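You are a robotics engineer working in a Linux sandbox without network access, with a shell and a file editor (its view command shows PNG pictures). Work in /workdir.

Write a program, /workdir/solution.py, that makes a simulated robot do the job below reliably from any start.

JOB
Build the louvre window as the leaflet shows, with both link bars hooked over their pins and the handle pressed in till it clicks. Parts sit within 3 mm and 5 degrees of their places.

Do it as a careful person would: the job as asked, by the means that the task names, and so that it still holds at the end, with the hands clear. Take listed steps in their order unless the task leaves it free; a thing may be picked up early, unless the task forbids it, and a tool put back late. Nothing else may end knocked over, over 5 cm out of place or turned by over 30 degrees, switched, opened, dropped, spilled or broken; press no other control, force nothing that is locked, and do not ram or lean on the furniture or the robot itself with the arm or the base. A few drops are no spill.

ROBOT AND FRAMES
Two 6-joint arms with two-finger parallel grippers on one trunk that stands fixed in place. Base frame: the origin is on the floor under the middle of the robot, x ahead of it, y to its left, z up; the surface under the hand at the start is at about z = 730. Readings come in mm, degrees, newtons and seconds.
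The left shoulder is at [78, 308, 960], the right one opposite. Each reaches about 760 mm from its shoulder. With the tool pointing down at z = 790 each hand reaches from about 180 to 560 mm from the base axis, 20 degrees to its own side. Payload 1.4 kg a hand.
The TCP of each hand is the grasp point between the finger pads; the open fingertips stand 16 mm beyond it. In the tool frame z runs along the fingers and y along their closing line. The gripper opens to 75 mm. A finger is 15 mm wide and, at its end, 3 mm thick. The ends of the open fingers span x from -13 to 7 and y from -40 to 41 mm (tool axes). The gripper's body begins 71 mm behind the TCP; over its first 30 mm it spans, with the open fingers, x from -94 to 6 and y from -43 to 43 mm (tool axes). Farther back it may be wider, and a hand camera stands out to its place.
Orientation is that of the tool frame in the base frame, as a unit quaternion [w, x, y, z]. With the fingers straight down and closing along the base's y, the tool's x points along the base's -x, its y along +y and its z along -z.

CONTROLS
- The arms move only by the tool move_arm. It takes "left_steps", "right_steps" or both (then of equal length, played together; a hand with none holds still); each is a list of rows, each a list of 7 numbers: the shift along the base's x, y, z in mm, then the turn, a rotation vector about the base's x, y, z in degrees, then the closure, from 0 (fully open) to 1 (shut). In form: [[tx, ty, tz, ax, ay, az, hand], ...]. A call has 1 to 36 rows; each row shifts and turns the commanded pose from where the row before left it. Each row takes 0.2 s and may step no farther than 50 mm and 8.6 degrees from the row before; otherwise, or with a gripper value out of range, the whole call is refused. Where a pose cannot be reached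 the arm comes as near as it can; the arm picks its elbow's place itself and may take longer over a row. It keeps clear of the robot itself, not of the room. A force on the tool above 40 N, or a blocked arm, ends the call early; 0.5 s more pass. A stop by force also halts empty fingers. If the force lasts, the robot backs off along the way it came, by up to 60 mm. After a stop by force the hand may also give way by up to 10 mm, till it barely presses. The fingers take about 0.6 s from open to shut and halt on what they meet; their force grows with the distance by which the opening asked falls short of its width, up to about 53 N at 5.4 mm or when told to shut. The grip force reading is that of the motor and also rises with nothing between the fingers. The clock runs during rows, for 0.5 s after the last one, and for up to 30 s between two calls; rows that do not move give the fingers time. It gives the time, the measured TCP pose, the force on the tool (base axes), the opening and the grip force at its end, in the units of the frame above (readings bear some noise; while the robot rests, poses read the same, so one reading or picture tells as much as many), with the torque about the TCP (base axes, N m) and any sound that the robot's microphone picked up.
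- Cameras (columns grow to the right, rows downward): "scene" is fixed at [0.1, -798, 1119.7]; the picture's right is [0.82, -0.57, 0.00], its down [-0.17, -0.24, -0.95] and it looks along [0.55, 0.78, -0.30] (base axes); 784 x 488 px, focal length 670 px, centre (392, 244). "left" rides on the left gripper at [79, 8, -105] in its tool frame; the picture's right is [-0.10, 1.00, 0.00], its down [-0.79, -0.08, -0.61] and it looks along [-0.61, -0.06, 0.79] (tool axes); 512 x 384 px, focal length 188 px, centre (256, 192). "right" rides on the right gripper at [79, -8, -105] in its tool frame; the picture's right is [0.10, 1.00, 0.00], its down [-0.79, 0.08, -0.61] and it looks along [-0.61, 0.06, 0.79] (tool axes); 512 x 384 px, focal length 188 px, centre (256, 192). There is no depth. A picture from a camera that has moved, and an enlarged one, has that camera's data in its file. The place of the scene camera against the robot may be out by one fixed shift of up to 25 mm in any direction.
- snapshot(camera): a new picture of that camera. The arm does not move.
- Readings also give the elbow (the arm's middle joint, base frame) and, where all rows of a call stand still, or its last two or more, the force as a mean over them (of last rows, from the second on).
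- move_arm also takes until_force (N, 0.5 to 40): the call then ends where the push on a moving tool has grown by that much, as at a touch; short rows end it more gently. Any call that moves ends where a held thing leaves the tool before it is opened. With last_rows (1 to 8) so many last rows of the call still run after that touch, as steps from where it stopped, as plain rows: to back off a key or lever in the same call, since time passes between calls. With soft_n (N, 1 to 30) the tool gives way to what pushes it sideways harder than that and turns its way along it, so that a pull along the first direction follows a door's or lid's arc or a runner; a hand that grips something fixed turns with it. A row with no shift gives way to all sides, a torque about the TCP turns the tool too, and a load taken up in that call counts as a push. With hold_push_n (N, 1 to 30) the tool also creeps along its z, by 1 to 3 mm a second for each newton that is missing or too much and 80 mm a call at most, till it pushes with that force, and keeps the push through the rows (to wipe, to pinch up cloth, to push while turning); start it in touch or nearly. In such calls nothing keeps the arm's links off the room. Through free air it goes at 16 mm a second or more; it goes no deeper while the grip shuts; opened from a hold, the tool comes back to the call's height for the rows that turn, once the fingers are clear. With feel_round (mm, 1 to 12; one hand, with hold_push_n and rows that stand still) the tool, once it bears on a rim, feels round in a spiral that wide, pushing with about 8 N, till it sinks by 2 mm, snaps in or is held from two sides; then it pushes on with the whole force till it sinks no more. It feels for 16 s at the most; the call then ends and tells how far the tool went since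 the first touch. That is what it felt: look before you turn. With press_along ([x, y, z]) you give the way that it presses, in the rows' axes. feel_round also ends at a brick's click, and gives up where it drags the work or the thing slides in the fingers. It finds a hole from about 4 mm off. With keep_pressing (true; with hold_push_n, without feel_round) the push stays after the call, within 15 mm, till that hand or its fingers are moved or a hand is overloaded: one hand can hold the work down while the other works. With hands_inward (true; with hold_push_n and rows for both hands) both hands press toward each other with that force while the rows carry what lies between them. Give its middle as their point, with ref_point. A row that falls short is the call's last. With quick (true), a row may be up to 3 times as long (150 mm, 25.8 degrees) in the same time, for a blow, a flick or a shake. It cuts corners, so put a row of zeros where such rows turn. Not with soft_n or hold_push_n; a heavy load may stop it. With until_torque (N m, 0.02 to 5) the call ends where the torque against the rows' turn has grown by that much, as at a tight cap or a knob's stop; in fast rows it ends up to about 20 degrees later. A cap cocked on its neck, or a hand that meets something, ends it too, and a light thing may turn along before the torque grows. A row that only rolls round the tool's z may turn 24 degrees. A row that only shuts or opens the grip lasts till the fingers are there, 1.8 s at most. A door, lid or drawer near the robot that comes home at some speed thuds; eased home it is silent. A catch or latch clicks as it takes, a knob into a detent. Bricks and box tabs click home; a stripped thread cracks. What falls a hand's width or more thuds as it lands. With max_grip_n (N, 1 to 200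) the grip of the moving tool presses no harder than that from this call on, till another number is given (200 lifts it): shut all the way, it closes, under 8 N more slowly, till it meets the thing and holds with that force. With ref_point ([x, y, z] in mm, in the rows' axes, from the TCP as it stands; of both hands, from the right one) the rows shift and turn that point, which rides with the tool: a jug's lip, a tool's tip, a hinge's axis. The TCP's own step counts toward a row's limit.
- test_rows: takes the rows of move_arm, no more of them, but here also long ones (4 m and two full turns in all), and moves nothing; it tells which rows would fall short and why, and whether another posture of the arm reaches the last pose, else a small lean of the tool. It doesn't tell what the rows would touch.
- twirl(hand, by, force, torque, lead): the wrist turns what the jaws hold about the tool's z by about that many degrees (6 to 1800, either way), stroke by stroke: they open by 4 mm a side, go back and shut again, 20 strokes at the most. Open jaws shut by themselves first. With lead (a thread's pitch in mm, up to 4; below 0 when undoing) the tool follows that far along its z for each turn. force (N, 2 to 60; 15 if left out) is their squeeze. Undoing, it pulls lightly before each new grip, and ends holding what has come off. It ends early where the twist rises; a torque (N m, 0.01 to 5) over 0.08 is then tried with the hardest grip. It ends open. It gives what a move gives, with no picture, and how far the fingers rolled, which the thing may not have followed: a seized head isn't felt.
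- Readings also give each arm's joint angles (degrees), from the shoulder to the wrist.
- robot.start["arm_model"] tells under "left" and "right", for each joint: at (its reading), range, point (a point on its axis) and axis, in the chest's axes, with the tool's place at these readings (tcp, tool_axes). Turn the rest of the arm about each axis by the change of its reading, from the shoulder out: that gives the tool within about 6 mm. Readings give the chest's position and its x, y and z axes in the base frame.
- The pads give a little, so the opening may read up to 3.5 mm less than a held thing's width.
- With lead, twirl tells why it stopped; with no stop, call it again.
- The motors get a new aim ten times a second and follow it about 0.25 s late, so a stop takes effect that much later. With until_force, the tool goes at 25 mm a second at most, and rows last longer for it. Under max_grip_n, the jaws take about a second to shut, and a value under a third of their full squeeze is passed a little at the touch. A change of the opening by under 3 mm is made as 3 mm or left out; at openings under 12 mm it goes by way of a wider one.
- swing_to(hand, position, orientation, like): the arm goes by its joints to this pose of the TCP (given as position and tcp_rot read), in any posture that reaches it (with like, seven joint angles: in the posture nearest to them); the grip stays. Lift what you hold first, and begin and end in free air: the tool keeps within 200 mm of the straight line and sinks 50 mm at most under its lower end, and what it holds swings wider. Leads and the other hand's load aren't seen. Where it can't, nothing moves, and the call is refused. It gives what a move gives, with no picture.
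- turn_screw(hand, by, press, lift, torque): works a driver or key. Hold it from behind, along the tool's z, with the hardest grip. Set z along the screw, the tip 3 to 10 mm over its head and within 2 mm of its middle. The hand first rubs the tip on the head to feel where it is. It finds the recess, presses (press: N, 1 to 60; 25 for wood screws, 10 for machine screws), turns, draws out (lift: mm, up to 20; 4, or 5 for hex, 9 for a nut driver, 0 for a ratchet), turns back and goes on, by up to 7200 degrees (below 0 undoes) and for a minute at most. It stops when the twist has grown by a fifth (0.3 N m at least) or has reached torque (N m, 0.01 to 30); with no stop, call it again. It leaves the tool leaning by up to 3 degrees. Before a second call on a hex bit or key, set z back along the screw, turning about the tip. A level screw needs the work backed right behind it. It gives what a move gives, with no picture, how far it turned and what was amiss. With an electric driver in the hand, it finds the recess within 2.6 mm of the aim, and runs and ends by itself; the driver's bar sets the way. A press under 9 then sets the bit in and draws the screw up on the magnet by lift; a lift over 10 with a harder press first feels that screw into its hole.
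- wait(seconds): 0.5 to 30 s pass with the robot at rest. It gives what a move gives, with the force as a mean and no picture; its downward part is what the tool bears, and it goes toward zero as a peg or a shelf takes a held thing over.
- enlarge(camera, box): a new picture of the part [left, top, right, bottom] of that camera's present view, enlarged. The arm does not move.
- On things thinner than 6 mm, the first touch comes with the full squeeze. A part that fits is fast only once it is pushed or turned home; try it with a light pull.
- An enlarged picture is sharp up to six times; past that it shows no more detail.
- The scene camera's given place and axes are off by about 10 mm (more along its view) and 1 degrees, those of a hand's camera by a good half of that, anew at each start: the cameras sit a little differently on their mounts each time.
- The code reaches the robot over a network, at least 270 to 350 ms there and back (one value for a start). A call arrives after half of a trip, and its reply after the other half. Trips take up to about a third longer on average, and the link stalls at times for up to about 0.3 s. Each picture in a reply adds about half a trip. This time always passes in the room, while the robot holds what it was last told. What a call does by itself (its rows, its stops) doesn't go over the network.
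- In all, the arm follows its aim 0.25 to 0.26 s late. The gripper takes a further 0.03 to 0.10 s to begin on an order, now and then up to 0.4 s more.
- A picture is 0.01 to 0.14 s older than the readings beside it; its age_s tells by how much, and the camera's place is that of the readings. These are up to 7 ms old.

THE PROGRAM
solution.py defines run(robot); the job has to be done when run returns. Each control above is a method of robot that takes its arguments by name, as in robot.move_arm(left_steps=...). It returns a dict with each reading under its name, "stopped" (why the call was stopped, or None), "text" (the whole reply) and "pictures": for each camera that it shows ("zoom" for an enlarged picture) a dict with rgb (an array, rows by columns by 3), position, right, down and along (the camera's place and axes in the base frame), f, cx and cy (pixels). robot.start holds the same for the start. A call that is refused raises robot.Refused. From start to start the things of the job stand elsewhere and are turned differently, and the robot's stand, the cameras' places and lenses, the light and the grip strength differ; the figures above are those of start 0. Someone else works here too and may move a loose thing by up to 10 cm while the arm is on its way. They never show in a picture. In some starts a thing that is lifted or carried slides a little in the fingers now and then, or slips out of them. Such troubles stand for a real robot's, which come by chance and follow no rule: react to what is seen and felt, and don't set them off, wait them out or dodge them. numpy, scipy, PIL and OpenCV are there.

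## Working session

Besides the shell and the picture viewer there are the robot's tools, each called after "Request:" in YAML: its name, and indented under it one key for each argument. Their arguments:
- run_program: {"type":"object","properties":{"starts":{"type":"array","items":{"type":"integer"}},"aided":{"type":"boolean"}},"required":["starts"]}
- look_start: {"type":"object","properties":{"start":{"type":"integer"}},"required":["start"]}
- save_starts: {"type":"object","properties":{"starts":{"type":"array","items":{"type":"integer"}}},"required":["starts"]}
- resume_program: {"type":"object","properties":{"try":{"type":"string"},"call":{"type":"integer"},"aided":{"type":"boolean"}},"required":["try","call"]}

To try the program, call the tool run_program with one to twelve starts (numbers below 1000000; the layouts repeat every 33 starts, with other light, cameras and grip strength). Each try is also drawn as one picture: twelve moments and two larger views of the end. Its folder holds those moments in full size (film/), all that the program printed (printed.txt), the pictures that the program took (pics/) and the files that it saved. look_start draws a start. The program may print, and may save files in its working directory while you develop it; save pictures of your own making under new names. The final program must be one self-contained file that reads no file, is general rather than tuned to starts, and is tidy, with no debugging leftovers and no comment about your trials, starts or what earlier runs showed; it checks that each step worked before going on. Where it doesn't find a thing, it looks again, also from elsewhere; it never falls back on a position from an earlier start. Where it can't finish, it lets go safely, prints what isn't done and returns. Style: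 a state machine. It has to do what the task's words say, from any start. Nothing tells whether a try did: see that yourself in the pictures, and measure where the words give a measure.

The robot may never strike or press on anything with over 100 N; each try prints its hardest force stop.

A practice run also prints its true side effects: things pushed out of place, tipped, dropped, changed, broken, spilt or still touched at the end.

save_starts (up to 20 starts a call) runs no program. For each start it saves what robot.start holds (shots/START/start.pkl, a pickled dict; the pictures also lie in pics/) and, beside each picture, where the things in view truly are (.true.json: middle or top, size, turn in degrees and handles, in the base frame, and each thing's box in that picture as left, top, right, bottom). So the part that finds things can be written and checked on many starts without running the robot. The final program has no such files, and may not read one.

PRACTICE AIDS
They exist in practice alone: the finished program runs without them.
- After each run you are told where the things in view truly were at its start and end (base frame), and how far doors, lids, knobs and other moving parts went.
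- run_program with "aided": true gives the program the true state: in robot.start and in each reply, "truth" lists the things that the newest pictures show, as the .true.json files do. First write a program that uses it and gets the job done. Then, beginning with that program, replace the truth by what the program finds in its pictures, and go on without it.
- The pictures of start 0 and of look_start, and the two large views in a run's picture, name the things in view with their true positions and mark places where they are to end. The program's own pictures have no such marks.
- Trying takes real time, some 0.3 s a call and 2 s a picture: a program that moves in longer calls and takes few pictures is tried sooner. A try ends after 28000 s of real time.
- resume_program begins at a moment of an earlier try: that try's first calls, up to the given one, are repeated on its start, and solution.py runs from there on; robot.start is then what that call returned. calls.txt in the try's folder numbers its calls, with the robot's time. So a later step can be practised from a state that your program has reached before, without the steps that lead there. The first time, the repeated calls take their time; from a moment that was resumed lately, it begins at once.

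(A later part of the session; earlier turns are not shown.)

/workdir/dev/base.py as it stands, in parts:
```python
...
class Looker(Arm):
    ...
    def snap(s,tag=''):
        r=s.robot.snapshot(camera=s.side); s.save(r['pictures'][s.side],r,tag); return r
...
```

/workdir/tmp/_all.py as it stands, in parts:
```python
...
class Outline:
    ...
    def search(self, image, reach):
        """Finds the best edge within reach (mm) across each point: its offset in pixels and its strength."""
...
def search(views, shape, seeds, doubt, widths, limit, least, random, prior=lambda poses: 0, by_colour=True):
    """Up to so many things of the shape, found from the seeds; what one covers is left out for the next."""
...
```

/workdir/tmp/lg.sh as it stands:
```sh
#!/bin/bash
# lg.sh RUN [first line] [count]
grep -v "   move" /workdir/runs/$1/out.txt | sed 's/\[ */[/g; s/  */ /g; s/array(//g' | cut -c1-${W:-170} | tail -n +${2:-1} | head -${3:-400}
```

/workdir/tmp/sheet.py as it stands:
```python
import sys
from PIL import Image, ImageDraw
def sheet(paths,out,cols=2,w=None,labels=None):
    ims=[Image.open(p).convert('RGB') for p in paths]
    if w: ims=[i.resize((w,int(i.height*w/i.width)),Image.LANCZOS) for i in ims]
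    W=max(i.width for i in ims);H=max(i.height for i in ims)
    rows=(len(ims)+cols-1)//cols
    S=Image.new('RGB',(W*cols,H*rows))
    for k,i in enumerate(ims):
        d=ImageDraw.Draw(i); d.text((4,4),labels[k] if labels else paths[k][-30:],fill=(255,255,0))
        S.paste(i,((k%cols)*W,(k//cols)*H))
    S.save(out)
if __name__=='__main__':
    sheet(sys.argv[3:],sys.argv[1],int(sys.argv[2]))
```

View /workdir/tmp/s1.png

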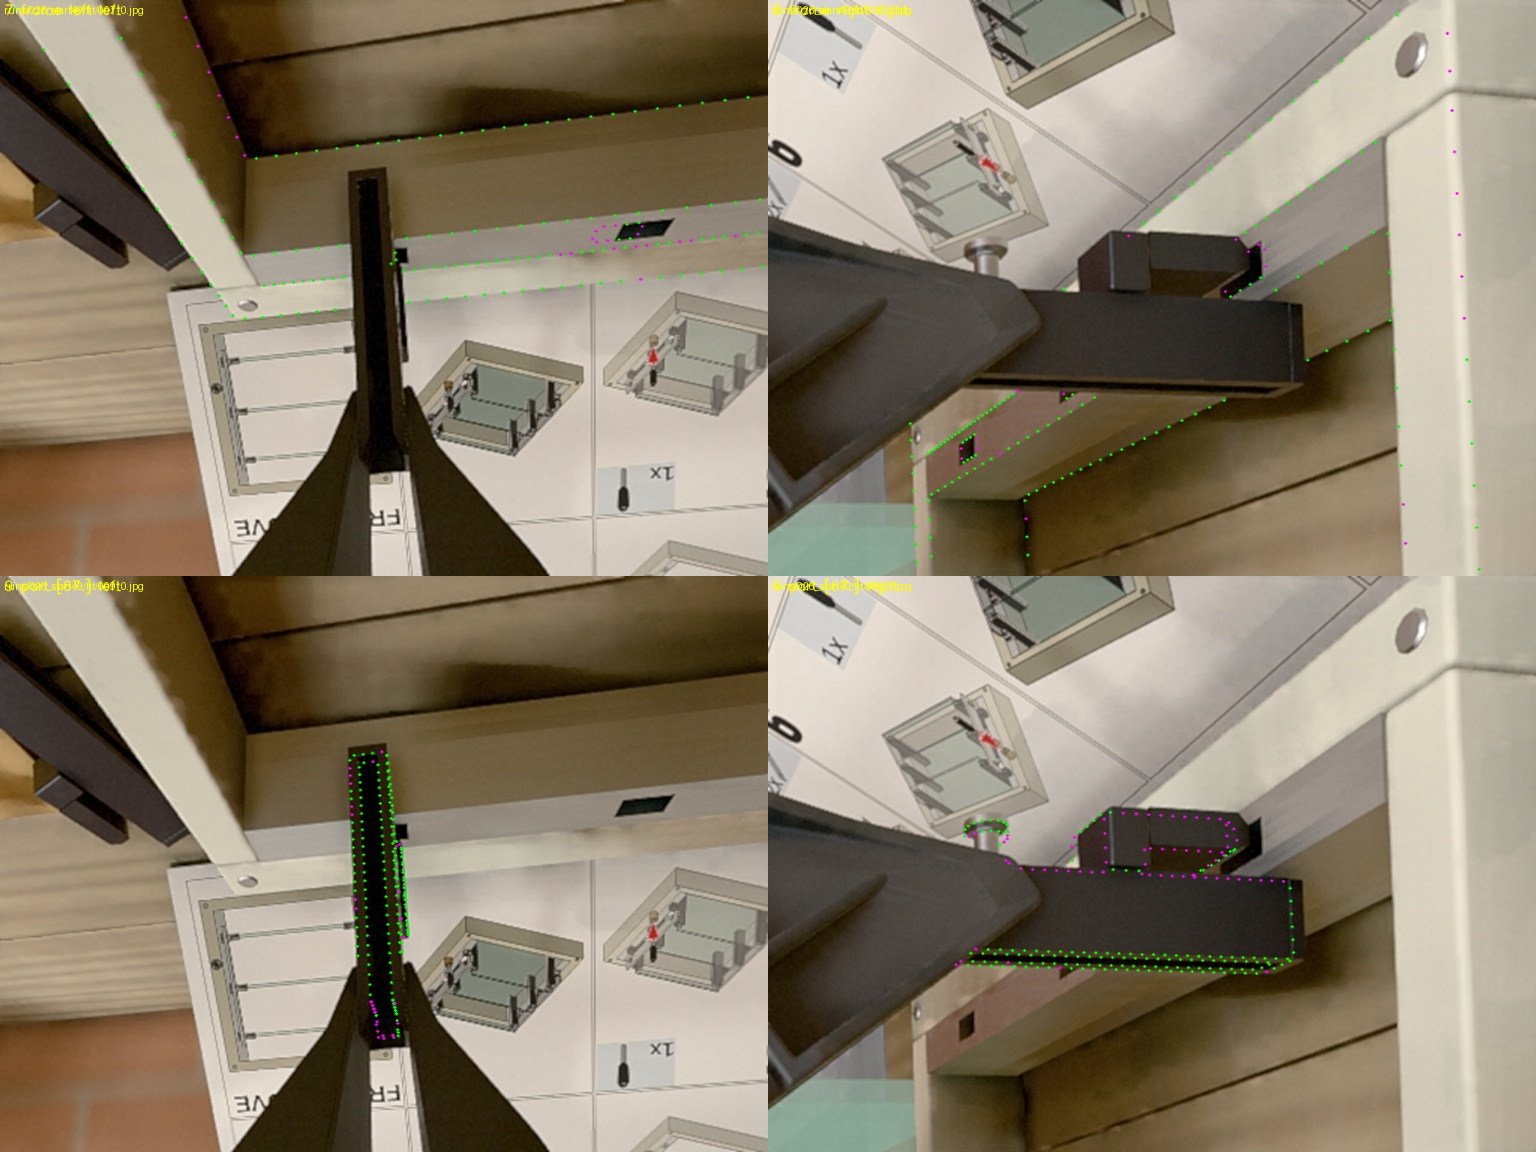

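```bash
cd /workdir && W=170 tmp/lg.sh 026_start49 | grep "sight" | head -30; W=190 tmp/lg.sh 026_start53 | grep -v "STATE\|sight\|match\|FIT .* frame\|^ *\[[-0-9. ]*\]\]" | head -170
```

```text
[20] sight right 0 0.73 1964 [5.8 0.5 10.3 -0.4 0.7 0.3]
[24] sight left 1 0.70 2042 [40.4 -3.5 8.1 3.6 -2.8 -6.4]
[41] sight right 2 0.71 1968 [0.1 -1. -2.8 -0.2 -0.6 -0.6]
[44] sight left 3 0.74 2085 [-0.1 -1.1 -0.2 -0.1 0.2 0. ]
[57] sight right 4 0.80 2253 [2.8 0.3 0.1 -1.5 0.3 0.4]
[59] sight left 5 0.79 2289 [-1.7 -2. 0.1 -0.2 0.1 -0.2]
[72] sight right 6 0.83 2345 [-2.1 0. -3.5 0.1 -0.3 -0.1]
[74] sight left 7 0.80 2504 [-2.8 -2.6 -1.1 0.1 -0.2 -0.2]
[85] sight right 10 0.95 1122 [1.6 3.6 -1.6 0.1 0.4 0.1]
[91] sight left 12 0.79 2044 [-4.2 -0.4 -1.8 -0.5 -0.7 -0.1]
[106] sight right 15 0.72 2142 [-1.5 -0.9 0.9 0.6 0. -0.3]
[110] sight left 17 0.81 2374 [0.7 0.3 0.8 -0.1 -0.1 0. ]
[121] sight right 20 0.73 1619 [-1.4 0.8 1.2 -0. -0.3 -0.1]
[127] sight left 22 0.78 1801 [2.2 0.6 -1.8 -0.4 -0.3 -0.4]
[160] sight right 11 0.76 1009 [-2.5 -2.8 -3.1 0.4 -0.5 0.2]
[162] sight right 14 0.75 1275 [-3.2 -3.1 -2.4 0.5 -0.6 0. ]
[163] sight right 16 0.64 798 [-1.2 3.8 -5. 0.2 -0.3 -0.4]
[164] sight right 19 0.80 884 [-2.3 3.6 -2.7 0. -0.3 -0.3]
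[165] sight right 21 0.69 728 [1.6 -2. -2.3 0.3 -0.2 -0.1]
[166] sight right 24 0.68 721 [-0.7 -2.1 -3.8 0.3 -0.5 -0. ]
[166] sight right 25 0.80 103 [1.2 0.2 -2.7 0.5 0.1 -0. ]
[167] sight right 26 0.80 891 [-1.7 3.6 -1.4 -0.2 -0.2 -0.2]
[17] frame 0.7705784835247503 2214.131710133462 [np.float32(0.17726628), np.float32(1.5772918)] [433.2 137.6 730. ]
[77] fingers left (np.float64(0.9156988742586443), np.float64(77.1451684131533)) [1.1 2.3 -2.1 0.1 -1.2 -0.5]
[79] fingers right (np.float64(0.8458143356213359), np.float64(72.48649974329123)) [0.2 0.3 0.2 0.2 -0.1 -0.1]
[130] standing pale [([618. , 137.7, 730. , 0. , 0. , 2.5]), 0.67), ([648. , -580.8, 730. , 0. , 0. , -1.7]), 0.65)]
[148] standing green [([459.8, 340.3, 735.9, 0.1, 0.5, 0.4]), 0.68), ([458.7, 390.6, 735.7, -3.3, 1. , -0.1]), 0.57), ([460.1, 451.8, 734.6, 0.2, -0.3, 0. ]), 0.45)]
[158] standing orange [([460.6, -107.9, 730. , -0. , 0. , -0.4]), 0.42)]
[169] handle [-0.4 -1.2 -0.9 -2.3 0.2 0.2] 0.554457695357968
[181] standing gleaming [([461.8, -236.4, 735.8, 4.6, -0. , -0.1]), 0.54), ([460.3, -198.1, 735.5, 0.9, 0.3, 0. ]), 0.45)]
[207] stray [373.9 -298.7 738.4] 1.03 0.76 2272 [0.1 1. 0. ]
[207] stray [305.1 -209.6 738.4] 1.00 0.80 1430 [0.1 1. -0. ]
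[207] stray [682.8 -139.2 737.1] 0.95 0.70 1806 [0.2 1. 0. ]
[207] stray [256.6 -131.7 738.5] 0.82 0.69 793 [0.1 1. 0. ]
[207] stray [394.3 -110.7 746.6] 0.81 0.39 1084 [-0.3 1. -0.1]
[207] stray [184.7 -82.1 730.8] 0.70 0.53 669 [0.2 -1. -0. ]
[207] stray [266.7 -97.7 763.7] 0.58 0.30 353 [0.9 0.1 -0.4]
[208] FIT 1 strays
[232] picks [('left', [305., -210., 738.]), 298, 0), ('left', [257., -132., 739.]), 273, 4), ('right', [305., -210., 738.]), 124, 0), ('right', [374., -299., 738.]), 132, 0), ('right', [257.
[279] FIT 2 part [83.] 0.83 393 [-1.2 -0.2 0.6 -0.6 -2. 0.1] | err [-3. -1.7 1. ]
[287] closed right short 1.4 width 31.9 32.5 [-0.7 -1.6 0.5 -0.4 0.1 -0. ]
[291] routing right inf
[313] FIT 3 part [80.] 0.80 240 [-0.4 0.6 3. -0.4 -1.6 1.2] | err [-1.3 -3.3 3.3]
[333] closed left short 0.8 width 11.2 12.0 [-1.9 -0.3 0.3 -0.2 0. 0.4]
[340] routing left 2.9920298763031523
[340] goal blocked right [24. -54.8] 30.0
[419] change [-1.6 0.2 0.7] now [-2.8 -0.4 32.5]
[453] peck 0 0 [-0.7 -0.2 11.9] [-0.2 -0.1 -0.2]
[467] pressed 7.0 0 [-2.3 0.7 -2.8] [4.8 -1.9 1.4]
[475] pressed 14.0 0 [-2. 1.2 -3. ] [-4.9 2.2 0.5]
[486] pressed 25 0 [-1.6 0.8 -3.7] [-3. 0.8 2.8]
[497] seated a clip in the jamb without the bush 0.59 [-1.1 0.1 0.9]
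[503] picks [('left', [257., -132., 739.]), 228, 4), ('right', [374., -299., 738.]), 130, 0), ('right', [257., -132., 739.]), 129, 4)]
[522] FIT 15 part [84.] 0.84 395 [-1. -1.5 1.7 0.5 0.3 -0.1] | err [-2.1 -2.2 2.1]
[531] closed right short 0.8 width 32.2 32.5 [-0.6 0.1 0.3 0.2 -0.1 0.1]
[537] routing right inf
[562] FIT 16 part [64.] 0.64 197 [-0.4 -0.4 1.7 -1.3 2.2 3.1] | err [-3.4 -1.1 3.1]
[584] closed left short 0.9 width 11.2 12.0 [-0.7 0.2 0.5 0.1 0.2 -0.2]
[593] routing left 0.34556054505380357
[594] goal blocked right [22.1 -37.2] 30.0
[669] change [0.3 -0.6 -0.7] now [-1.6 -1.1 31.6]
[683] peck 0 0 [0.2 -0.1 15.2] [1.3 -0.9 0.9]
[696] pressed 7.0 0 [0.9 -0.3 -0.2] [1.2 -1.2 0.2]
[708] seated a clip in the jamb without the bush 0.74 [-0.2 0.3 -0.2]
[714] picks [('left', [257., -132., 739.]), 191, 4), ('right', [257., -132., 739.]), 129, 4)]
[741] FIT 26 part [83.] 0.83 394 [-0.6 -1.1 0.7 -0.3 0.1 -0.3] | err [-2. -2.7 1.2]
[751] closed right short 10.2 width 56.0 32.5 [0.3 -0.7 10.2 -0.3 0.1 0.2]
[756] SETBACK the fingers did not close on the part as they should
[762] picks [('left', [256., -133., 739.]), 194, 340), ('right', [256., -133., 739.]), 138, 340)]
[801] stray [395.7 -110.9 744.1] 1.01 0.74 947 [0.1 1. -0. ]
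[801] stray [291.5 -103.3 738.3] 0.83 0.78 1178 [0.1 1. 0. ]
[801] stray [256.4 -131.6 738.3] 0.63 0.78 1158 [0.1 1. 0. ]
[801] stray [185.2 -231.3 737.1] 0.56 0.26 282 [0.2 -1. 0. ]
[801] stray [184.3 -123.6 732.9] 0.53 0.41 426 [0.4 0.9 0. ]
[801] FIT 27 strays
[817] picks [('left', [291., -103., 738.]), 240, 0), ('left', [256., -132., 738.]), 289, 60), ('left', [396., -111., 744.]), 312, 0), ('right', [291., -103., 738.]), 162, 0), ('right', [256.
[855] FIT 28 part [84.] 0.84 386 [-0.8 0.2 0.7 -0.5 -0.9 0.4] | err [-2.3 -1.1 1. ]
[865] closed right short 0.4 width 31.9 32.5 [-1.5 -1.3 -0.2 -0. 0.4 0.3]
[869] routing right inf
[899] FIT 29 part [76.] 0.76 216 [-0.5 1.3 2.2 -0.7 -1.4 0.7] | err [-0.6 -2.2 1.5]
[923] closed left short 0.0 width 10.9 12.0 [-1.5 0.2 -0.8 -0.3 0. -0.1]
[930] routing left 0.13206855208826657
[940] no route right [26.7 24.9] 46 [[1.8 45.2 86.6 63.6 36.4 54.4]
[1037] change [-1.1 0.1 -3.2] now [-2.7 0.4 28.8]
[1056] change [0.7 -0.1 1.4] now [-0.4 0.3 32.9]
[1065] peck 0 0 [-0.3 0.8 12.9] [-0.4 -0.4 1. ]
[1080] pressed 7.0 0 [0.1 0.9 -1.5] [-0.3 0.5 1.5]
[1093] seated a clip in the jamb without the bush 0.75 [-0.2 0.6 0.9]
[1107] picks [('left', [256., -132., 738.]), 195, 60), ('left', [396., -111., 744.]), 244, 0), ('right', [256., -132., 738.]), 177, 60), ('right', [396., -111., 744.]), 223, 0)]
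[1137] FIT 42 part [80. 58. 65. 65.] 0.80 286 [0.7 -0.6 1.1 0.1 -0.9 0.1] | err [-0.6 -2.5 1.2]
[1147] closed right short 12.0 width 55.7 32.5 [-4.6 -1.7 11.1 -0.5 1.1 -0. ]
[1152] SETBACK the fingers did not close on the part as they should
[1160] picks [('left', [256., -132., 738.]), 191, 60), ('left', [396., -112., 745.]), 226, 340), ('right', [256., -132., 738.]), 186, 60), ('right', [396., -112., 745.]), 223, 340)]
[1180] FIT 43 part [76. 57. 46. 46.] 0.76 361 [-0.9 -0.3 0.9 -0.5 -0.8 0.3] | err [-2.5 -1.9 1.2]
[1191] closed right short -0.1 width 32.5 32.5 [-1.2 -0.6 -0. 0.1 0.1 0. ]
[1195] routing right inf
[1229] FIT 44 part [48.] 0.48 195 [-2.5 1.8 -3.6 -2. 0.6 -0.6] | err [-4.8 -1.2 -1.7]
[1249] closed left short 0.4 width 30.5 30.5 [-0.4 0.4 -0.7 0.1 0.6 -0. ]
[1256] routing left 39.84367906893523
[1333] change [-2.8 2.7 -2.6] now [-4.4 0.4 27.6]
[1373] peck 0 0 [0.3 0. 14.6] [0. 0.4 1.4]
[1388] pressed 7.0 0 [-0.1 0. 1.8] [2.1 -1.8 0.3]
[1398] pressed 14.0 0 [-0.9 -0.5 -0.9] [1. -0.1 0.2]
[1409] HEARD 202 stopped in row 10 (left hand): the arm was blocked; the commanded pose is now the measured one
[1409] CUT stopped in row 10 (left hand): the arm was blocked; the commanded pose is now the measured one []
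[1409] SETBACK an arm was stopped on its way
[1415] routing left 39.86860671090516
[1474] change [-1.4 1.5 -0. ] now [-3. -1.6 28.7]
[1508] peck 0 0 [0.1 -1.3 14.4] [0.6 -0.9 1.5]
[1524] pressed 7.0 0 [0.1 -1.3 0. ] [1. -0.5 1.2]
[1536] pressed 14.0 0 [-0. -1.9 -0.6] [-1.9 2. 1.3]
[1547] HEARD 223 stopped in row 10 (left hand): the arm was blocked; the commanded pose is now the measured one
[1547] CUT stopped in row 10 (left hand): the arm was blocked; the commanded pose is now the measured one []
[1547] SETBACK an arm was stopped on its way
[1554] routing left 39.99664955827283
[1607] change [-1.3 1.2 -0.3] now [-3.5 1.6 29.5]
[1629] peck 0 0 [-0. -1.7 13.5] [0.3 0.1 0.3]
[1643] pressed 7.0 0 [-1. -1.4 2.9] [-3. 1.6 0.5]
[1655] pressed 14.0 0 [-0.1 -1.3 3.9] [3.6 -2.8 1. ]
[1666] HEARD 242 stopped in row 10 (left hand): the arm was blocked; the commanded pose is now the measured one
[1666] CUT stopped in row 10 (left hand): the arm was blocked; the commanded pose is now the measured one []
[1666] SETBACK an arm was stopped on its way
[1672] routing left 41.35287904003221
[1722] change [-2.4 2.3 0.4] now [-3.2 2. 33.1]
[1739] peck 0 0 [-1.1 -0.3 13.1] [0.3 -0.1 1.9]
[1754] pressed 7.0 0 [-1.4 -0.7 0.4] [-0.5 -0.1 0.4]
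[1765] pressed 14.0 0 [-1.3 -1.2 -0.2] [-4. 3.6 -0.2]
[1777] HEARD 260 stopped in row 10 (left hand): the arm was blocked; the commanded pose is now the measured one
[1777] CUT stopped in row 10 (left hand): the arm was blocked; the commanded pose is now the measured one []
[1777] SETBACK an arm was stopped on its way
[1784] routing left 40.41668759694395
[1841] change [-0.9 3.1 0.5] now [-2.7 2.8 29.7]
[1877] change [0.3 0.3 -1.1] now [-1.5 -0.6 28.5]
[1899] peck 0 0 [-0.8 -0.1 14. ] [-2.7 1.2 0.9]
[1914] pressed 7.0 0 [-0.6 -0.1 3.5] [-2.1 1.2 0.5]
[1926] pressed 14.0 0 [-2.1 0.6 2.9] [-3.7 2. 1.5]
[1937] HEARD 285 stopped in row 10 (left hand): the arm was blocked; the commanded pose is now the measured one
[1937] CUT stopped in row 10 (left hand): the arm was blocked; the commanded pose is now the measured one []
[1937] SETBACK an arm was stopped on its way
[1969] CUT None ["left hand out of reach, approached as far as the arm can: row 4 (row 4: the arm would meet the robot's body; short by 4.0 mm and 0.0 degrees)"]
[1969] SETBACK an arm was stopped on its way
[1982] picks [('left', [396., -112., 745.]), 232, 340), ('left', [420., 147., 755.]), 61, 280), ('right', [396., -112., 745.]), 217, 340), ('right', [420., 147., 755.]), 290, 280)]
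[2026] stray [435.5 117.7 737.8] 0.96 0.76 949 [0.1 -1. 0. ]
[2026] stray [311.4 226. 779.1] 0.76 0.57 553 [0. -0. 1.]
[2026] stray [399.2 222. 776.9] 0.70 0.40 327 [-0. 0. -1.]
[2026] stray [487.6 221.2 779.3] 0.62 0.65 776 [0. -0. 1.]
[2027] FIT 80 strays
[2040] picks [('left', [396., -112., 745.]), 238, 340), ('left', [436., 118., 738.]), 180, 0), ('left', [488., 221., 779.]), 148, 19), ('left', [311., 226., 779.]), 307, 53), ('right', [396.
[2082] FIT 81 part [81.] 0.81 348 [1.9 4.2 1.4 0.4 0. 0.9] | err [0.5 1.4 0.7]
[2095] closed left short 0.9 width 12.0 12.0 [-2.9 0.9 0.5 0.1 0.3 -0. ]
[2104] routing left 40.92268312414583
[2132] FIT 84 part [82.] 0.82 292 [0.4 -0.5 -0.5 0.8 -0.9 0.7] | err [-2.6 -6.6 2.4]
[2163] SETBACK the frame is not where it was
[2196] routing left 35.96635231999153
[2256] change [-0.1 -0.1 0. ] now [-0.2 -2.4 29.3]
[2277] peck 0 0 [0.6 -0.7 13.9] [0.1 0.5 0.8]
[2290] pressed 7.0 0 [-0.1 0.1 0.9] [-2.3 1.9 1.9]
[2300] pressed 14.0 0 [-0.2 -0.5 0.6] [-2.8 1.3 -0.4]
[2313] pressed 25 0 [0.5 -0.5 0.3] [1. -0.1 2.9]
[2326] seated a clip in the jamb with the bush 0.74 [0.4 -0.3 0.2]
[2338] picks [('left', [396., -112., 745.]), 212, 340), ('left', [436., 118., 738.]), 142, 0), ('left', [311., 226., 779.]), 283, 53), ('right', [396., -112., 745.]), 202, 340), ('right', [4
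[2370] FIT 95 part [69. 57. 46. 41.] 0.69 310 [1.7 2.1 3.4 0.5 -0.4 0.5] | err [-0.8 -1.3 3.2]
[2381] closed left short 0.7 width 32.2 32.5 [-2.3 0.6 -0.8 0.2 0.3 0. ]
[2386] routing left inf
[2413] FIT 96 part [75.] 0.75 227 [-1.2 0. -2.2 -0. -0.1 -1.6] | err [-2.5 0.3 1.9]
[2431] closed right short -0.6 width 11.2 12.0 [-1.2 1. -0.9 -0.1 0.3 -0.1]
[2439] routing right 6.138228171454635
[2519] change [-0.5 -0.9 -0.2] now [-2.3 -1.3 31.3]
[2545] peck 0 0 [0.8 0. 13. ] [-1.8 -0.1 1.2]
[2558] pressed 7.0 0 [0.3 -0. -0.8] [-1.7 0.2 -0.1]
[2571] FIT 105 part [80.] 0.80 234 [0.6 0.3 -0.4 -0.2 0.1 0.2] | err [0. -0.7 2.2]
[2571] seated a clip in the jamb with the bush 0.80 [-0.3 0.6 -0.4]
[2579] picks [('left', [396., -112., 745.]), 197, 340), ('right', [396., -112., 745.]), 198, 340)]
[2622] stray [396.2 -110.5 744.8] 0.89 0.65 825 [0.1 1. 0. ]
[2622] FIT 106 strays
[2631] picks [('left', [396., -111., 745.]), 209, 78), ('right', [396., -111., 745.]), 217, 78)]
[2661] FIT 107 part [79. 51. 43. 45.] 0.79 323 [-0.3 -1.8 4.2 -0.2 0.2 0.1] | err [-1. -3.3 5. ]
[2670] closed left short 12.8 width 56.0 32.5 [-4.7 -1.5 12. -0.1 0.2 -0.5]
[2675] SETBACK the fingers did not close on the part as they should
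[2682] picks [('left', [396., -112., 749.]), 183, 400), ('right', [396., -112., 749.]), 184, 400)]
[2721] stray [396.5 -109.4 744.1] 0.95 0.72 877 [0.1 1. 0. ]
[2721] FIT 108 strays
[2729] picks [('left', [397., -109., 744.]), 195, 120), ('right', [397., -109., 744.]), 217, 120)]
[2758] FIT 109 part [79. 54. 27. 55.] 0.79 269 [-0.8 -1.8 4.7 -0.3 -0.1 -0.1] | err [-1.3 -2.2 4.8]
[2769] closed left short 14.6 width 56.0 32.5 [-7.2 -1.8 12.6 0.2 0.5 -1.2]
[2775] SETBACK the fingers did not close on the part as they should
[2785] picks [('left', [396., -111., 749.]), 202, 460), ('right', [396., -111., 749.]), 212, 460)]
[2836] stray [396.2 -110.4 745. ] 0.92 0.72 957 [0.1 1. -0. ]
[2836] FIT 110 strays
[2846] picks [('left', [396., -110., 745.]), 218, 180), ('right', [396., -110., 745.]), 210, 180)]
[2896] stray [188.3 -302.6 744. ] 0.52 0.37 437 [0.3 -0.9 -0.1]
[2896] FIT 111 strays
```

```bash
cd /workdir && for r in 56 48; do echo == $r; W=150 tmp/lg.sh 026_start$r 1 900 | grep  "SETBACK\|seated\|CUT\|no route\|drags\|stray \|standing\|pressed [23]\|peck [^0]\|peck 0 [^0]\|HEARD" ; done
```

```text
== 56
[137] standing pale [([641.1, 28.2, 730. , -0. , -0. , 1.3]), 1.03), ([648.7, -676.1, 730. , 0. , -0. , -0.5]), 0.74)]
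[161] standing green [([456. , 356. , 738.4, 0.5, 1.2, -0.2]), 0.69), ([461.8, 300.4, 735.8, 0.9, -0.1, 0.1]), 0.64), ([459. , 245.4, 736.5, 0.7, 1.2,
[171] standing orange [([458.9, -207.4, 730. , -0. , 0. , 0. ]), 0.62)]
[189] standing gleaming [([459.4, -296. , 736.7, -0.2, 0.3, -0.1]), 0.49), ([459. , -336.5, 737.2, -0.3, 0. , -0. ]), 0.48)]
[229] stray [292.5 -378.9 737.9] 1.04 0.79 1521 [0.1 1. -0. ]
[229] stray [288.3 -246.6 737.6] 1.02 0.78 1435 [0.1 1. 0. ]
[229] stray [585.5 -395.2 737.5] 0.82 0.58 1759 [0.1 -1. 0. ]
[229] stray [285.6 -169.7 737.1] 1.03 0.74 1190 [0.2 1. 0. ]
[229] stray [577.6 -166.9 742.6] 0.86 0.70 1231 [0.3 1. 0.1]
[229] stray [459.9 -196.6 743.6] 0.77 0.70 2097 [0. -1. -0.]
[451] pressed 25 0 [-1.3 2.7 2.6] [-1.6 -0.1 2. ]
[463] seated a clip in the jamb without the bush 0.75 [-0.7 1.8 2.4]
[683] seated a clip in the jamb without the bush 0.72 [-0.2 0.1 0.7]
[720] SETBACK the clip is not where it was
[936] seated a clip in the jamb without the bush 0.77 [-0.1 0.1 1. ]
[989] stray [584.6 -396.3 739. ] 0.87 0.69 941 [0.1 1. 0. ]
[1190] HEARD 180 stopped in row 10 (left hand): the arm was blocked; the commanded pose is now the measured one
[1190] CUT stopped in row 10 (left hand): the arm was blocked; the commanded pose is now the measured one []
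[1190] SETBACK an arm was stopped on its way
[1298] HEARD 200 stopped in row 10 (left hand): the arm was blocked; the commanded pose is now the measured one
[1298] CUT stopped in row 10 (left hand): the arm was blocked; the commanded pose is now the measured one []
[1298] SETBACK an arm was stopped on its way
[1415] HEARD 221 stopped in row 10 (left hand): the arm was blocked; the commanded pose is now the measured one
[1415] CUT stopped in row 10 (left hand): the arm was blocked; the commanded pose is now the measured one []
[1415] SETBACK an arm was stopped on its way
[1535] HEARD 242 stopped in row 10 (left hand): the arm was blocked; the commanded pose is now the measured one
[1535] CUT stopped in row 10 (left hand): the arm was blocked; the commanded pose is now the measured one []
[1535] SETBACK an arm was stopped on its way
[1648] HEARD 263 stopped in row 10 (left hand): the arm was blocked; the commanded pose is now the measured one
[1648] CUT stopped in row 10 (left hand): the arm was blocked; the commanded pose is now the measured one []
[1648] SETBACK an arm was stopped on its way
[1990] pressed 25 0 [-2.7 -2.2 -2.7] [-4.4 -1.4 0.2]
[2001] seated a clip in the jamb with the bush 0.73 [-1. 0.1 0.9]
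[2049] stray [432.2 77.4 737.6] 1.00 0.75 1095 [0.1 -1. 0. ]
[2252] CUT None ['right hand out of reach, approached as far as the arm can: row 4 (row 4: the arm would meet the other arm; short by 6.0 mm and 0.0 d
[2252] SETBACK an arm was stopped on its way
[2378] seated a clip in the jamb with the bush 0.83 [0.1 0.1 0. ]
[2424] stray [231.3 -178.5 737.5] 1.00 0.80 1189 [0.1 1. -0. ]
[2424] stray [184.7 -85.2 751.2] 0.76 0.24 330 [0. -0.9 -0.4]
[2620] CUT None ['right hand out of reach, approached as far as the arm can: row 1 (row 1: the arm would meet the other arm; short by 7.0 mm and 1.0 d
[2620] SETBACK an arm was stopped on its way
[2686] CUT None ['right hand out of reach, approached as far as the arm can: row 3 (row 3: the arm would meet the other arm; short by 7.0 mm and 1.0 d
[2686] SETBACK an arm was stopped on its way
[2771] seated a clip in the jamb with the bush 0.79 [0.2 -0.1 0.8]
[2824] HEARD 446 stopped in row 6 (left hand): the held thing left the tool; the commanded pose is now the measured one
[2824] CUT stopped in row 6 (left hand): the held thing left the tool; the commanded pose is now the measured one []
[2824] SETBACK the part has slipped out
[3025] pressed 25 0 [-1.5 0.1 -0.2 -1.5 -0.9 -0.8] [-0.9 -0.7 0.2]
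[3041] seated a slat 0.82 [-0.5 0. 0.1]
[3218] seated a slat 0.85 [-1.1 -0.5 -0.2]
[3263] stray [450. 354.2 785.9] 0.68 0.82 1526 [-0. 0. 1.]
[3429] seated a slat 0.87 [0. 0.7 -0.9]
[3600] peck 0 1.5 [1.1 -0.6 8.9 1.1 -0.2 13.8] [-0.1 4.1 6.6]
[3622] peck 0 -1.5 [0.6 -2.1 10. 0.5 -1.7 12.4] [-2.2 -3.1 3.5]
[3654] peck 1.3 0 [-1.1 -0.7 10.7 -1.1 0. 11.6] [-0.5 -0.4 4.3]
[3675] peck -1.3 0 [-0.4 -0.5 -0.3 -0.4 -0.9 -0.8] [0. 1.2 1.9]
[3708] CUT None ["right hand out of reach, approached as far as the arm can: row 7 (row 7: the arm would meet the robot's body; short by 18.0 mm and 3
[3708] SETBACK an arm was stopped on its way
[3848] pressed 25 0 [-2.4 1.6 -1. -2.4 2.4 -2.8] [-0.4 -2.4 2.5]
[3864] seated a link bar 0.82 [0.3 0.7 -0. ]
[3981] seated a link bar 0.85 [-0.5 -0.6 -0.3]
[4068] HEARD 649 heard: snap
[4073] pressed 22 1 [0.6 -0.7 1.4] [0.3 1.1 2.6]
[4087] seated the handle 0.70 [0.6 0.2 0.4]
== 48
[131] standing pale [([579.7, 143.7, 730. , 0. , 0. , -2.5]), 0.87), ([596.4, -625.1, 730. , -0. , 0. , 0.8]), 0.85)]
[149] standing green [([412.1, 346.2, 736.6, 0.2, -0.5, 0.1]), 0.85), ([410.8, 290.4, 737. , -0.2, 0.3, -0. ]), 0.72), ([411.9, 401.6, 735.5, 0.4, -0.
[155] standing orange [([406.6, -165.1, 730. , -0. , 0. , -0.6]), 0.47)]
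[177] standing gleaming [([410.2, -248.6, 734.4, -1.1, 0.4, 0.1]), 0.58), ([410.2, -289. , 734.7, -0.4, -0.1, 0.1]), 0.52)]
[219] stray [222.8 -130.3 735.8] 1.08 0.63 853 [0.1 1. -0. ]
[219] stray [455.6 -376.4 736.2] 0.96 0.70 2341 [0.1 1. 0. ]
[219] stray [507.6 -196.6 740.6] 0.83 0.60 1500 [0.1 1. -0. ]
[219] stray [456.7 -133. 779.4] 0.74 0.44 832 [-0.4 0. 0.9]
[219] stray [394.9 -162.7 782.5] 0.63 0.31 700 [-0. -0. -1.]
[219] stray [544.2 -125.4 736.6] 0.78 0.51 929 [0.1 1. 0. ]
[219] stray [786.5 -456.6 743.2] 0.49 0.38 390 [-0.4 0.9 -0.2]
[431] pressed 25 0 [-2.1 0.6 0.6] [-3.2 1.5 1.1]
[440] seated a clip in the jamb without the bush 0.75 [-0.9 0. 2. ]
[619] pressed 25 0 [-1.7 1.7 5.7] [-2. 0.4 0.2]
[624] SETBACK the clip does not go home
[727] pressed 25 0 [-0.8 1.3 4. ] [-0.3 0.5 0.3]
[732] SETBACK the clip does not go home
[808] seated a clip in the jamb without the bush 0.62 [0.1 0.7 2.6]
[851] stray [547. -122.2 738.7] 0.96 0.73 1058 [0.1 1. -0. ]
[851] stray [461.8 -122.3 781.5] 0.85 0.72 870 [-0. 0. 1.]
[851] stray [506.3 -196.3 745.3] 1.01 0.59 891 [0.1 1. -0. ]
[996] seated a clip in the jamb without the bush 0.70 [-0.7 -0.1 0.4]
[1222] pressed 25 0 [-3.4 -0. 2.3] [-5. 2.4 -1.1]
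[1234] seated a clip in the jamb with the bush 0.75 [-0. -2.1 1.6]
[1246] drags [('right', [506., -196., 745.]), 372, [74.5, -32.1, 50. ]))]
[1531] seated a clip in the jamb with the bush 0.80 [-0.1 0.3 -0. ]
[1531] drags []
[1559] drags []
[1587] stray [351.4 -161.9 748.4] 1.00 0.72 1119 [-0.3 -1. 0.1]
[1791] seated a clip in the jamb with the bush 0.78 [0. -0.2 0.3]
[1961] CUT None ['left hand out of reach, approached as far as the arm can: row 6 (row 6: the arm would meet the other arm; short by 6.0 mm and 1.0 de
[1961] SETBACK an arm was stopped on its way
[2086] pressed 25 0 [0.1 -0.4 -0.6 0.1 -1.7 -0.8] [-3.2 1.6 -0.1]
[2100] seated a slat 0.76 [-1. 0.5 -0.5]
[2263] seated a slat 0.84 [0.2 -0.1 -0.6]
[2434] seated a slat 0.94 [-0.3 0.5 -0.3]
[2467] SETBACK the link bar is not where it was
[2858] pressed 25 0 [1.6 0.6 -1.6 1.6 1. -0.1] [-1. 0.5 -0.2]
[2874] seated a link bar 0.82 [0.8 0.3 -1.3]
[2919] stray [411. -241.2 743.8] 0.69 0.62 1063 [-0. 0.5 0.9]
[2919] stray [410.3 -71. 800.4] 0.55 0.27 195 [-0.6 0.8 0.2]
[2974] stray [413.5 -242. 741.9] 0.72 0.61 941 [0. 0.4 0.9]
[2974] stray [418.1 -121.2 735.9] 0.48 0.53 469 [0. 1. 0.1]
[3020] SETBACK the fingers did not close on the part as they should
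[3060] stray [411.5 -244.7 759.1] 0.67 0.40 820 [-0. 0.5 -0.9]
[3060] stray [380.2 -19.9 760.6] 0.63 0.99 131 [-0. 0.8 -0.6]
[3060] drags []
[3119] stray [200.5 -587.6 748.6] 0.47 0.13 163 [-0.1 0.3 -1. ]
[3119] stray [418.2 -251. 770.1] 0.53 0.24 334 [0.3 0.9 0.2]
[3119] drags []
[3185] stray [413.2 -253.5 749.4] 0.71 0.57 928 [-0. 0.6 -0.8]
[3185] stray [400.8 0.4 754. ] 0.54 0.67 343 [0. 1. 0.1]
[3237] stray [412.3 -248.8 746.3] 0.75 0.55 933 [-0. 0.1 1. ]
[3237] stray [406.1 -231.1 752.5] 0.48 0.28 472 [-0.1 -0.1 1. ]
[3377] seated a link bar 0.89 [0.6 -0.5 -0.2]
[3508] HEARD 546 heard: snap
[3513] pressed 22 1 [0.3 -0. 1. ] [0. -0.1 1.3]
[3530] seated the handle 0.76 [0.4 0.1 0.8]
```

```bash
cd /workdir && python tmp/sheet.py tmp/s1.png 2 runs/026_start53/fit/107_0.jpg runs/026_start53/fit/042_0.jpg && grep -n -A12 "FIT 107" runs/026_start53/out.txt | cut -c1-200
```

```text
624:[2661] FIT 107 part [79. 51. 43. 45.] 0.79 323 [-0.3 -1.8  4.2 -0.2  0.2  0.1] | err [-1.  -3.3  5. ]
625-[2667]    move left 7 to [ 381.3 -111.2  776.9] err [ 0.2 -1.7 -0.3] dq [ 0.1  0.   0.1 -0.4 -0.   0.3] F [-2.1  2.3  0.5] w 56.0 
626-[2670]    move left 4 to [ 386.6 -111.9  757.6] err [-4.7 -1.5 12. ] dq [ 0.4 -1.5  0.1  1.4 -0.3 -0.1] F [-6.4  6.2  5.8] w 56.0 
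627-[2670] closed left short 12.8 width 56.0 32.5 [-4.7 -1.5 12.  -0.1  0.2 -0.5]
628-[2675]    move left 4 to [ 369.6 -111.6  816.1] err [0.1 0.9 1.1] dq [-0.2  0.1 -0.4  0.5 -0.3 -0.2] F [ 1.9 -3.1 -0.4] w 56.0 
629-[2675] SETBACK the fingers did not close on the part as they should
630-[2675] STATE recovering call 386 step 5
631-[2675] STATE choosing call 386 step 5
632-[2682] picks [('left', array([ 396., -112.,  749.]), 183, 400), ('right', array([ 396., -112.,  749.]), 184, 400)]
633-[2682] STATE searching call 386 step 5
634-[2699]    move left 17 to [302.4 383.6 944. ] err [-0.1 -1.   2.1] dq [ 0.2 -0.2 -0.3  0.4  0.1  0.2] F [3.3 1.2 0.8] w 56.0 
635-[2699]    move right 17 to [ 438.8 -196.5  969.4] err [ 1.7  0.4 -0.7] dq [-0.3  0.2 -0.2 -0.3 -0.5  0.2] F [-4.  -2.2 -1.7] w 21.3 
636-[2710]    move left 1 to [302.4 383.6 944. ] err [-0.6 -0.4 -1.4] dq [ 0.   0.3  0.1  0.1 -0.   0.2] F [ 0.1 -0.8  0.5] w 56.0 
```

View /workdir/tmp/s1.png

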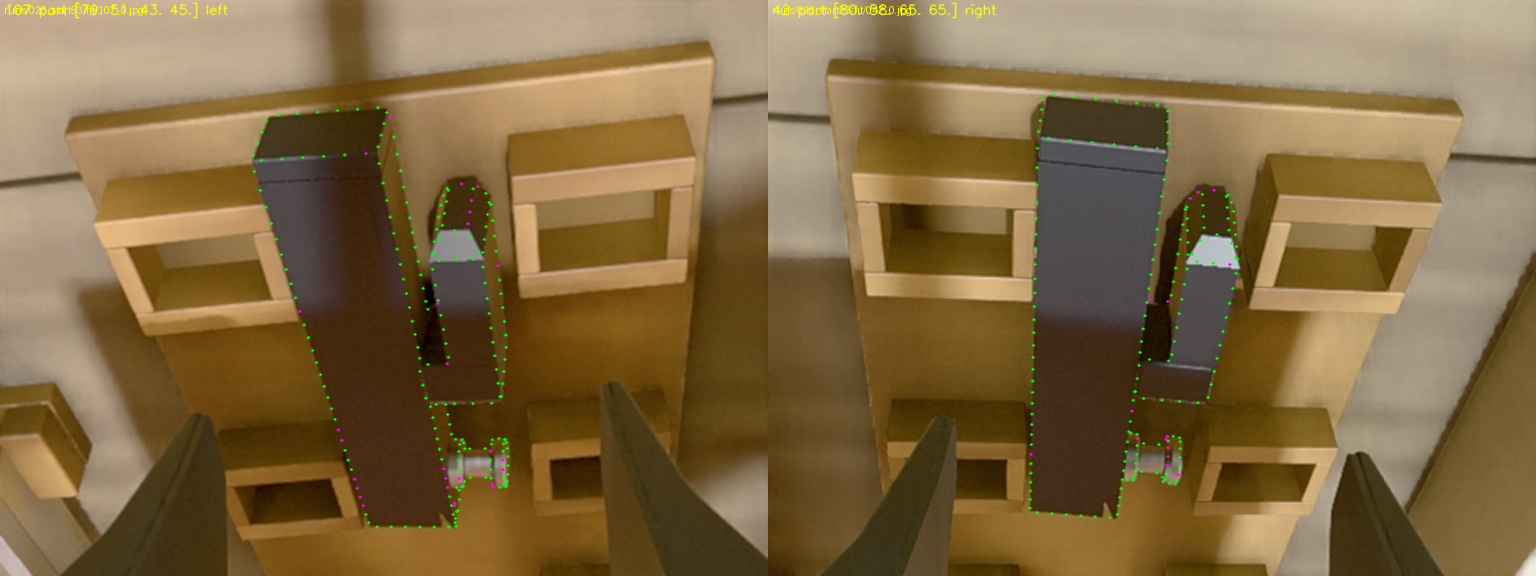

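```bash
cd /workdir
cat > tmp/ge.py <<'EOF'
import re,sys,numpy as np
for r in sys.argv[1:]:
    out=[]; st=''
    for l in open('runs/%s/out.txt'%r):
        m=re.search(r'STATE (\w+) call \d+ step (\d+)',l)
        if m: st=m[1][:2]+m[2]
        m=re.search(r'FIT (\d+) part \[(.*?)\] ([\d.]+) .*in frame \[(.*?)\] true \[(.*?)\]',l)
        if m:
            e=np.array(m[4].split(),float)-np.array(m[5].split(),float)
            out.append('%s#%s %d(%s)'%(st,m[1],100*float(m[3]),','.join('%.0f'%a for a in e.round()+0)))
    print(r,' '.join(out))
EOF
python tmp/ge.py 026_start56 026_start48 026_start53
```

```text
026_start56 li0#6 77(1,0,4) li0#9 71(2,-1,3) ch0#12 75(1,0,2) li1#17 63(0,1,1) li1#20 71(0,0,1) ch1#23 72(0,0,1) li2#29 67(-1,1,1) li2#32 70(0,1,0) ch2#35 77(0,0,1) li3#41 64(1,-1,1) li3#44 65(0,-1,2) li3#47 68(0,-1,4) li3#50 66(0,-1,3) li3#53 66(-1,0,4) li3#56 67(0,-1,3) li3#59 66(0,-1,1) li3#62 70(0,0,0) li3#65 66(0,-1,1) li3#68 64(0,0,0) li3#74 67(-1,0,-3) li3#77 65(-1,-1,-2) ch3#80 73(-1,-1,1) li4#86 79(0,-1,0) li4#89 81(0,-1,0) li4#92 75(0,-1,0) li4#95 80(0,-1,0) li4#98 80(-1,0,0) ch4#101 83(0,0,0) li5#107 71(-1,-1,1) li5#110 73(-1,-2,0) li5#113 73(-2,-2,2) li5#116 76(-1,-2,2) li5#119 74(-1,-2,1) li5#122 76(-1,-1,1) ch5#125 79(0,-1,1) li6#130 78(1,0,0) li6#133 80(1,0,1) li6#136 85(0,0,0) ch6#139 82(1,0,0) li7#143 79(0,0,0) li7#146 80(0,0,0) ch7#149 85(0,1,0) li8#154 90(-1,0,0) li8#157 88(-1,1,0) ch8#160 87(-1,1,-1) li9#164 79(-1,1,1) li9#167 83(-2,1,1) li9#170 82(-1,1,1) li9#173 83(-1,1,1) ch9#176 82(-1,1,0) li10#180 86(0,-1,0) li10#183 82(-1,-1,0) ch10#186 85(0,-1,0) li11#190 72(0,-2,1) li11#193 74(1,-1,2) ch11#196 70(0,0,1)
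026_start48 li0#6 63(2,2,1) li0#9 71(1,1,0) ch0#12 75(2,1,2) li1#17 80(-1,-1,4) li1#20 76(-1,0,5) li1#23 81(-1,-1,4) li1#26 81(0,-1,4) li1#29 82(0,-1,2) li1#32 83(0,0,0) ch1#35 62(-1,0,3) li2#40 71(0,1,-1) ch2#46 70(0,1,0) li3#51 69(1,-2,2) li3#54 76(0,-3,2) ch3#57 75(0,-2,2) li4#63 75(0,-1,0) li4#66 82(0,0,0) ch4#69 80(0,-1,0) li5#76 86(-1,0,0) li5#79 85(-1,0,1) ch5#82 78(-1,0,0) li6#86 80(1,0,1) li6#89 73(0,0,0) li6#92 79(0,1,0) li6#95 72(1,0,0) ch6#98 76(0,2,0) li7#102 77(0,0,0) li7#105 80(0,0,0) ch7#108 84(-1,1,-1) li8#112 83(-1,1,1) li8#115 81(0,0,1) ch8#118 94(-1,0,0) li9#126 75(0,1,0) li9#129 74(0,2,-1) ch9#132 82(0,1,-1) li10#143 91(0,0,0) li10#146 92(0,-1,0) ch10#149 89(0,0,0) li11#153 77(0,-1,1) li11#156 76(0,0,1) ch11#159 76(0,0,1)
026_start53 li0#6 57(0,0,-3) li0#7 56(0,-1,-4) li0#10 61(0,0,-4) li0#11 61(0,0,-4) ch0#14 59(0,-1,1) li1#19 75(0,0,0) li1#22 68(0,0,0) ch1#25 74(0,0,0) li2#32 84(0,-1,1) li2#35 67(2,-1,-2) li2#38 71(2,-1,-1) ch2#41 75(1,-1,1) li3#47 52(-1,3,2) li3#48 54(-1,4,2) li3#51 53(-1,3,2) li3#52 63(-2,2,0) li3#55 64(-2,1,0) li3#58 67(-2,1,0) li3#61 70(-2,1,5) li3#64 68(-2,1,4) li3#67 64(-2,2,0) li3#70 66(-3,2,0) li3#73 72(-3,3,4) li3#76 71(-2,2,4) li3#79 71(-2,2,4) li3#88 79(0,-1,1) li3#91 82(0,-1,0) ch3#94 74(1,-1,0) li4#99 66(-2,-1,-1) li4#102 65(-1,-1,-1)
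```

```bash
cd /workdir && python tmp/sheet.py tmp/s1.png 2 runs/026_start48/fit/020_0.jpg runs/026_start48/fit/020_1.jpg runs/026_start53/fit/010_0.jpg runs/026_start53/fit/010_1.jpg runs/026_start53/fit/051_0.jpg runs/026_start53/fit/051_1.jpg
```

```text
(no output)
```

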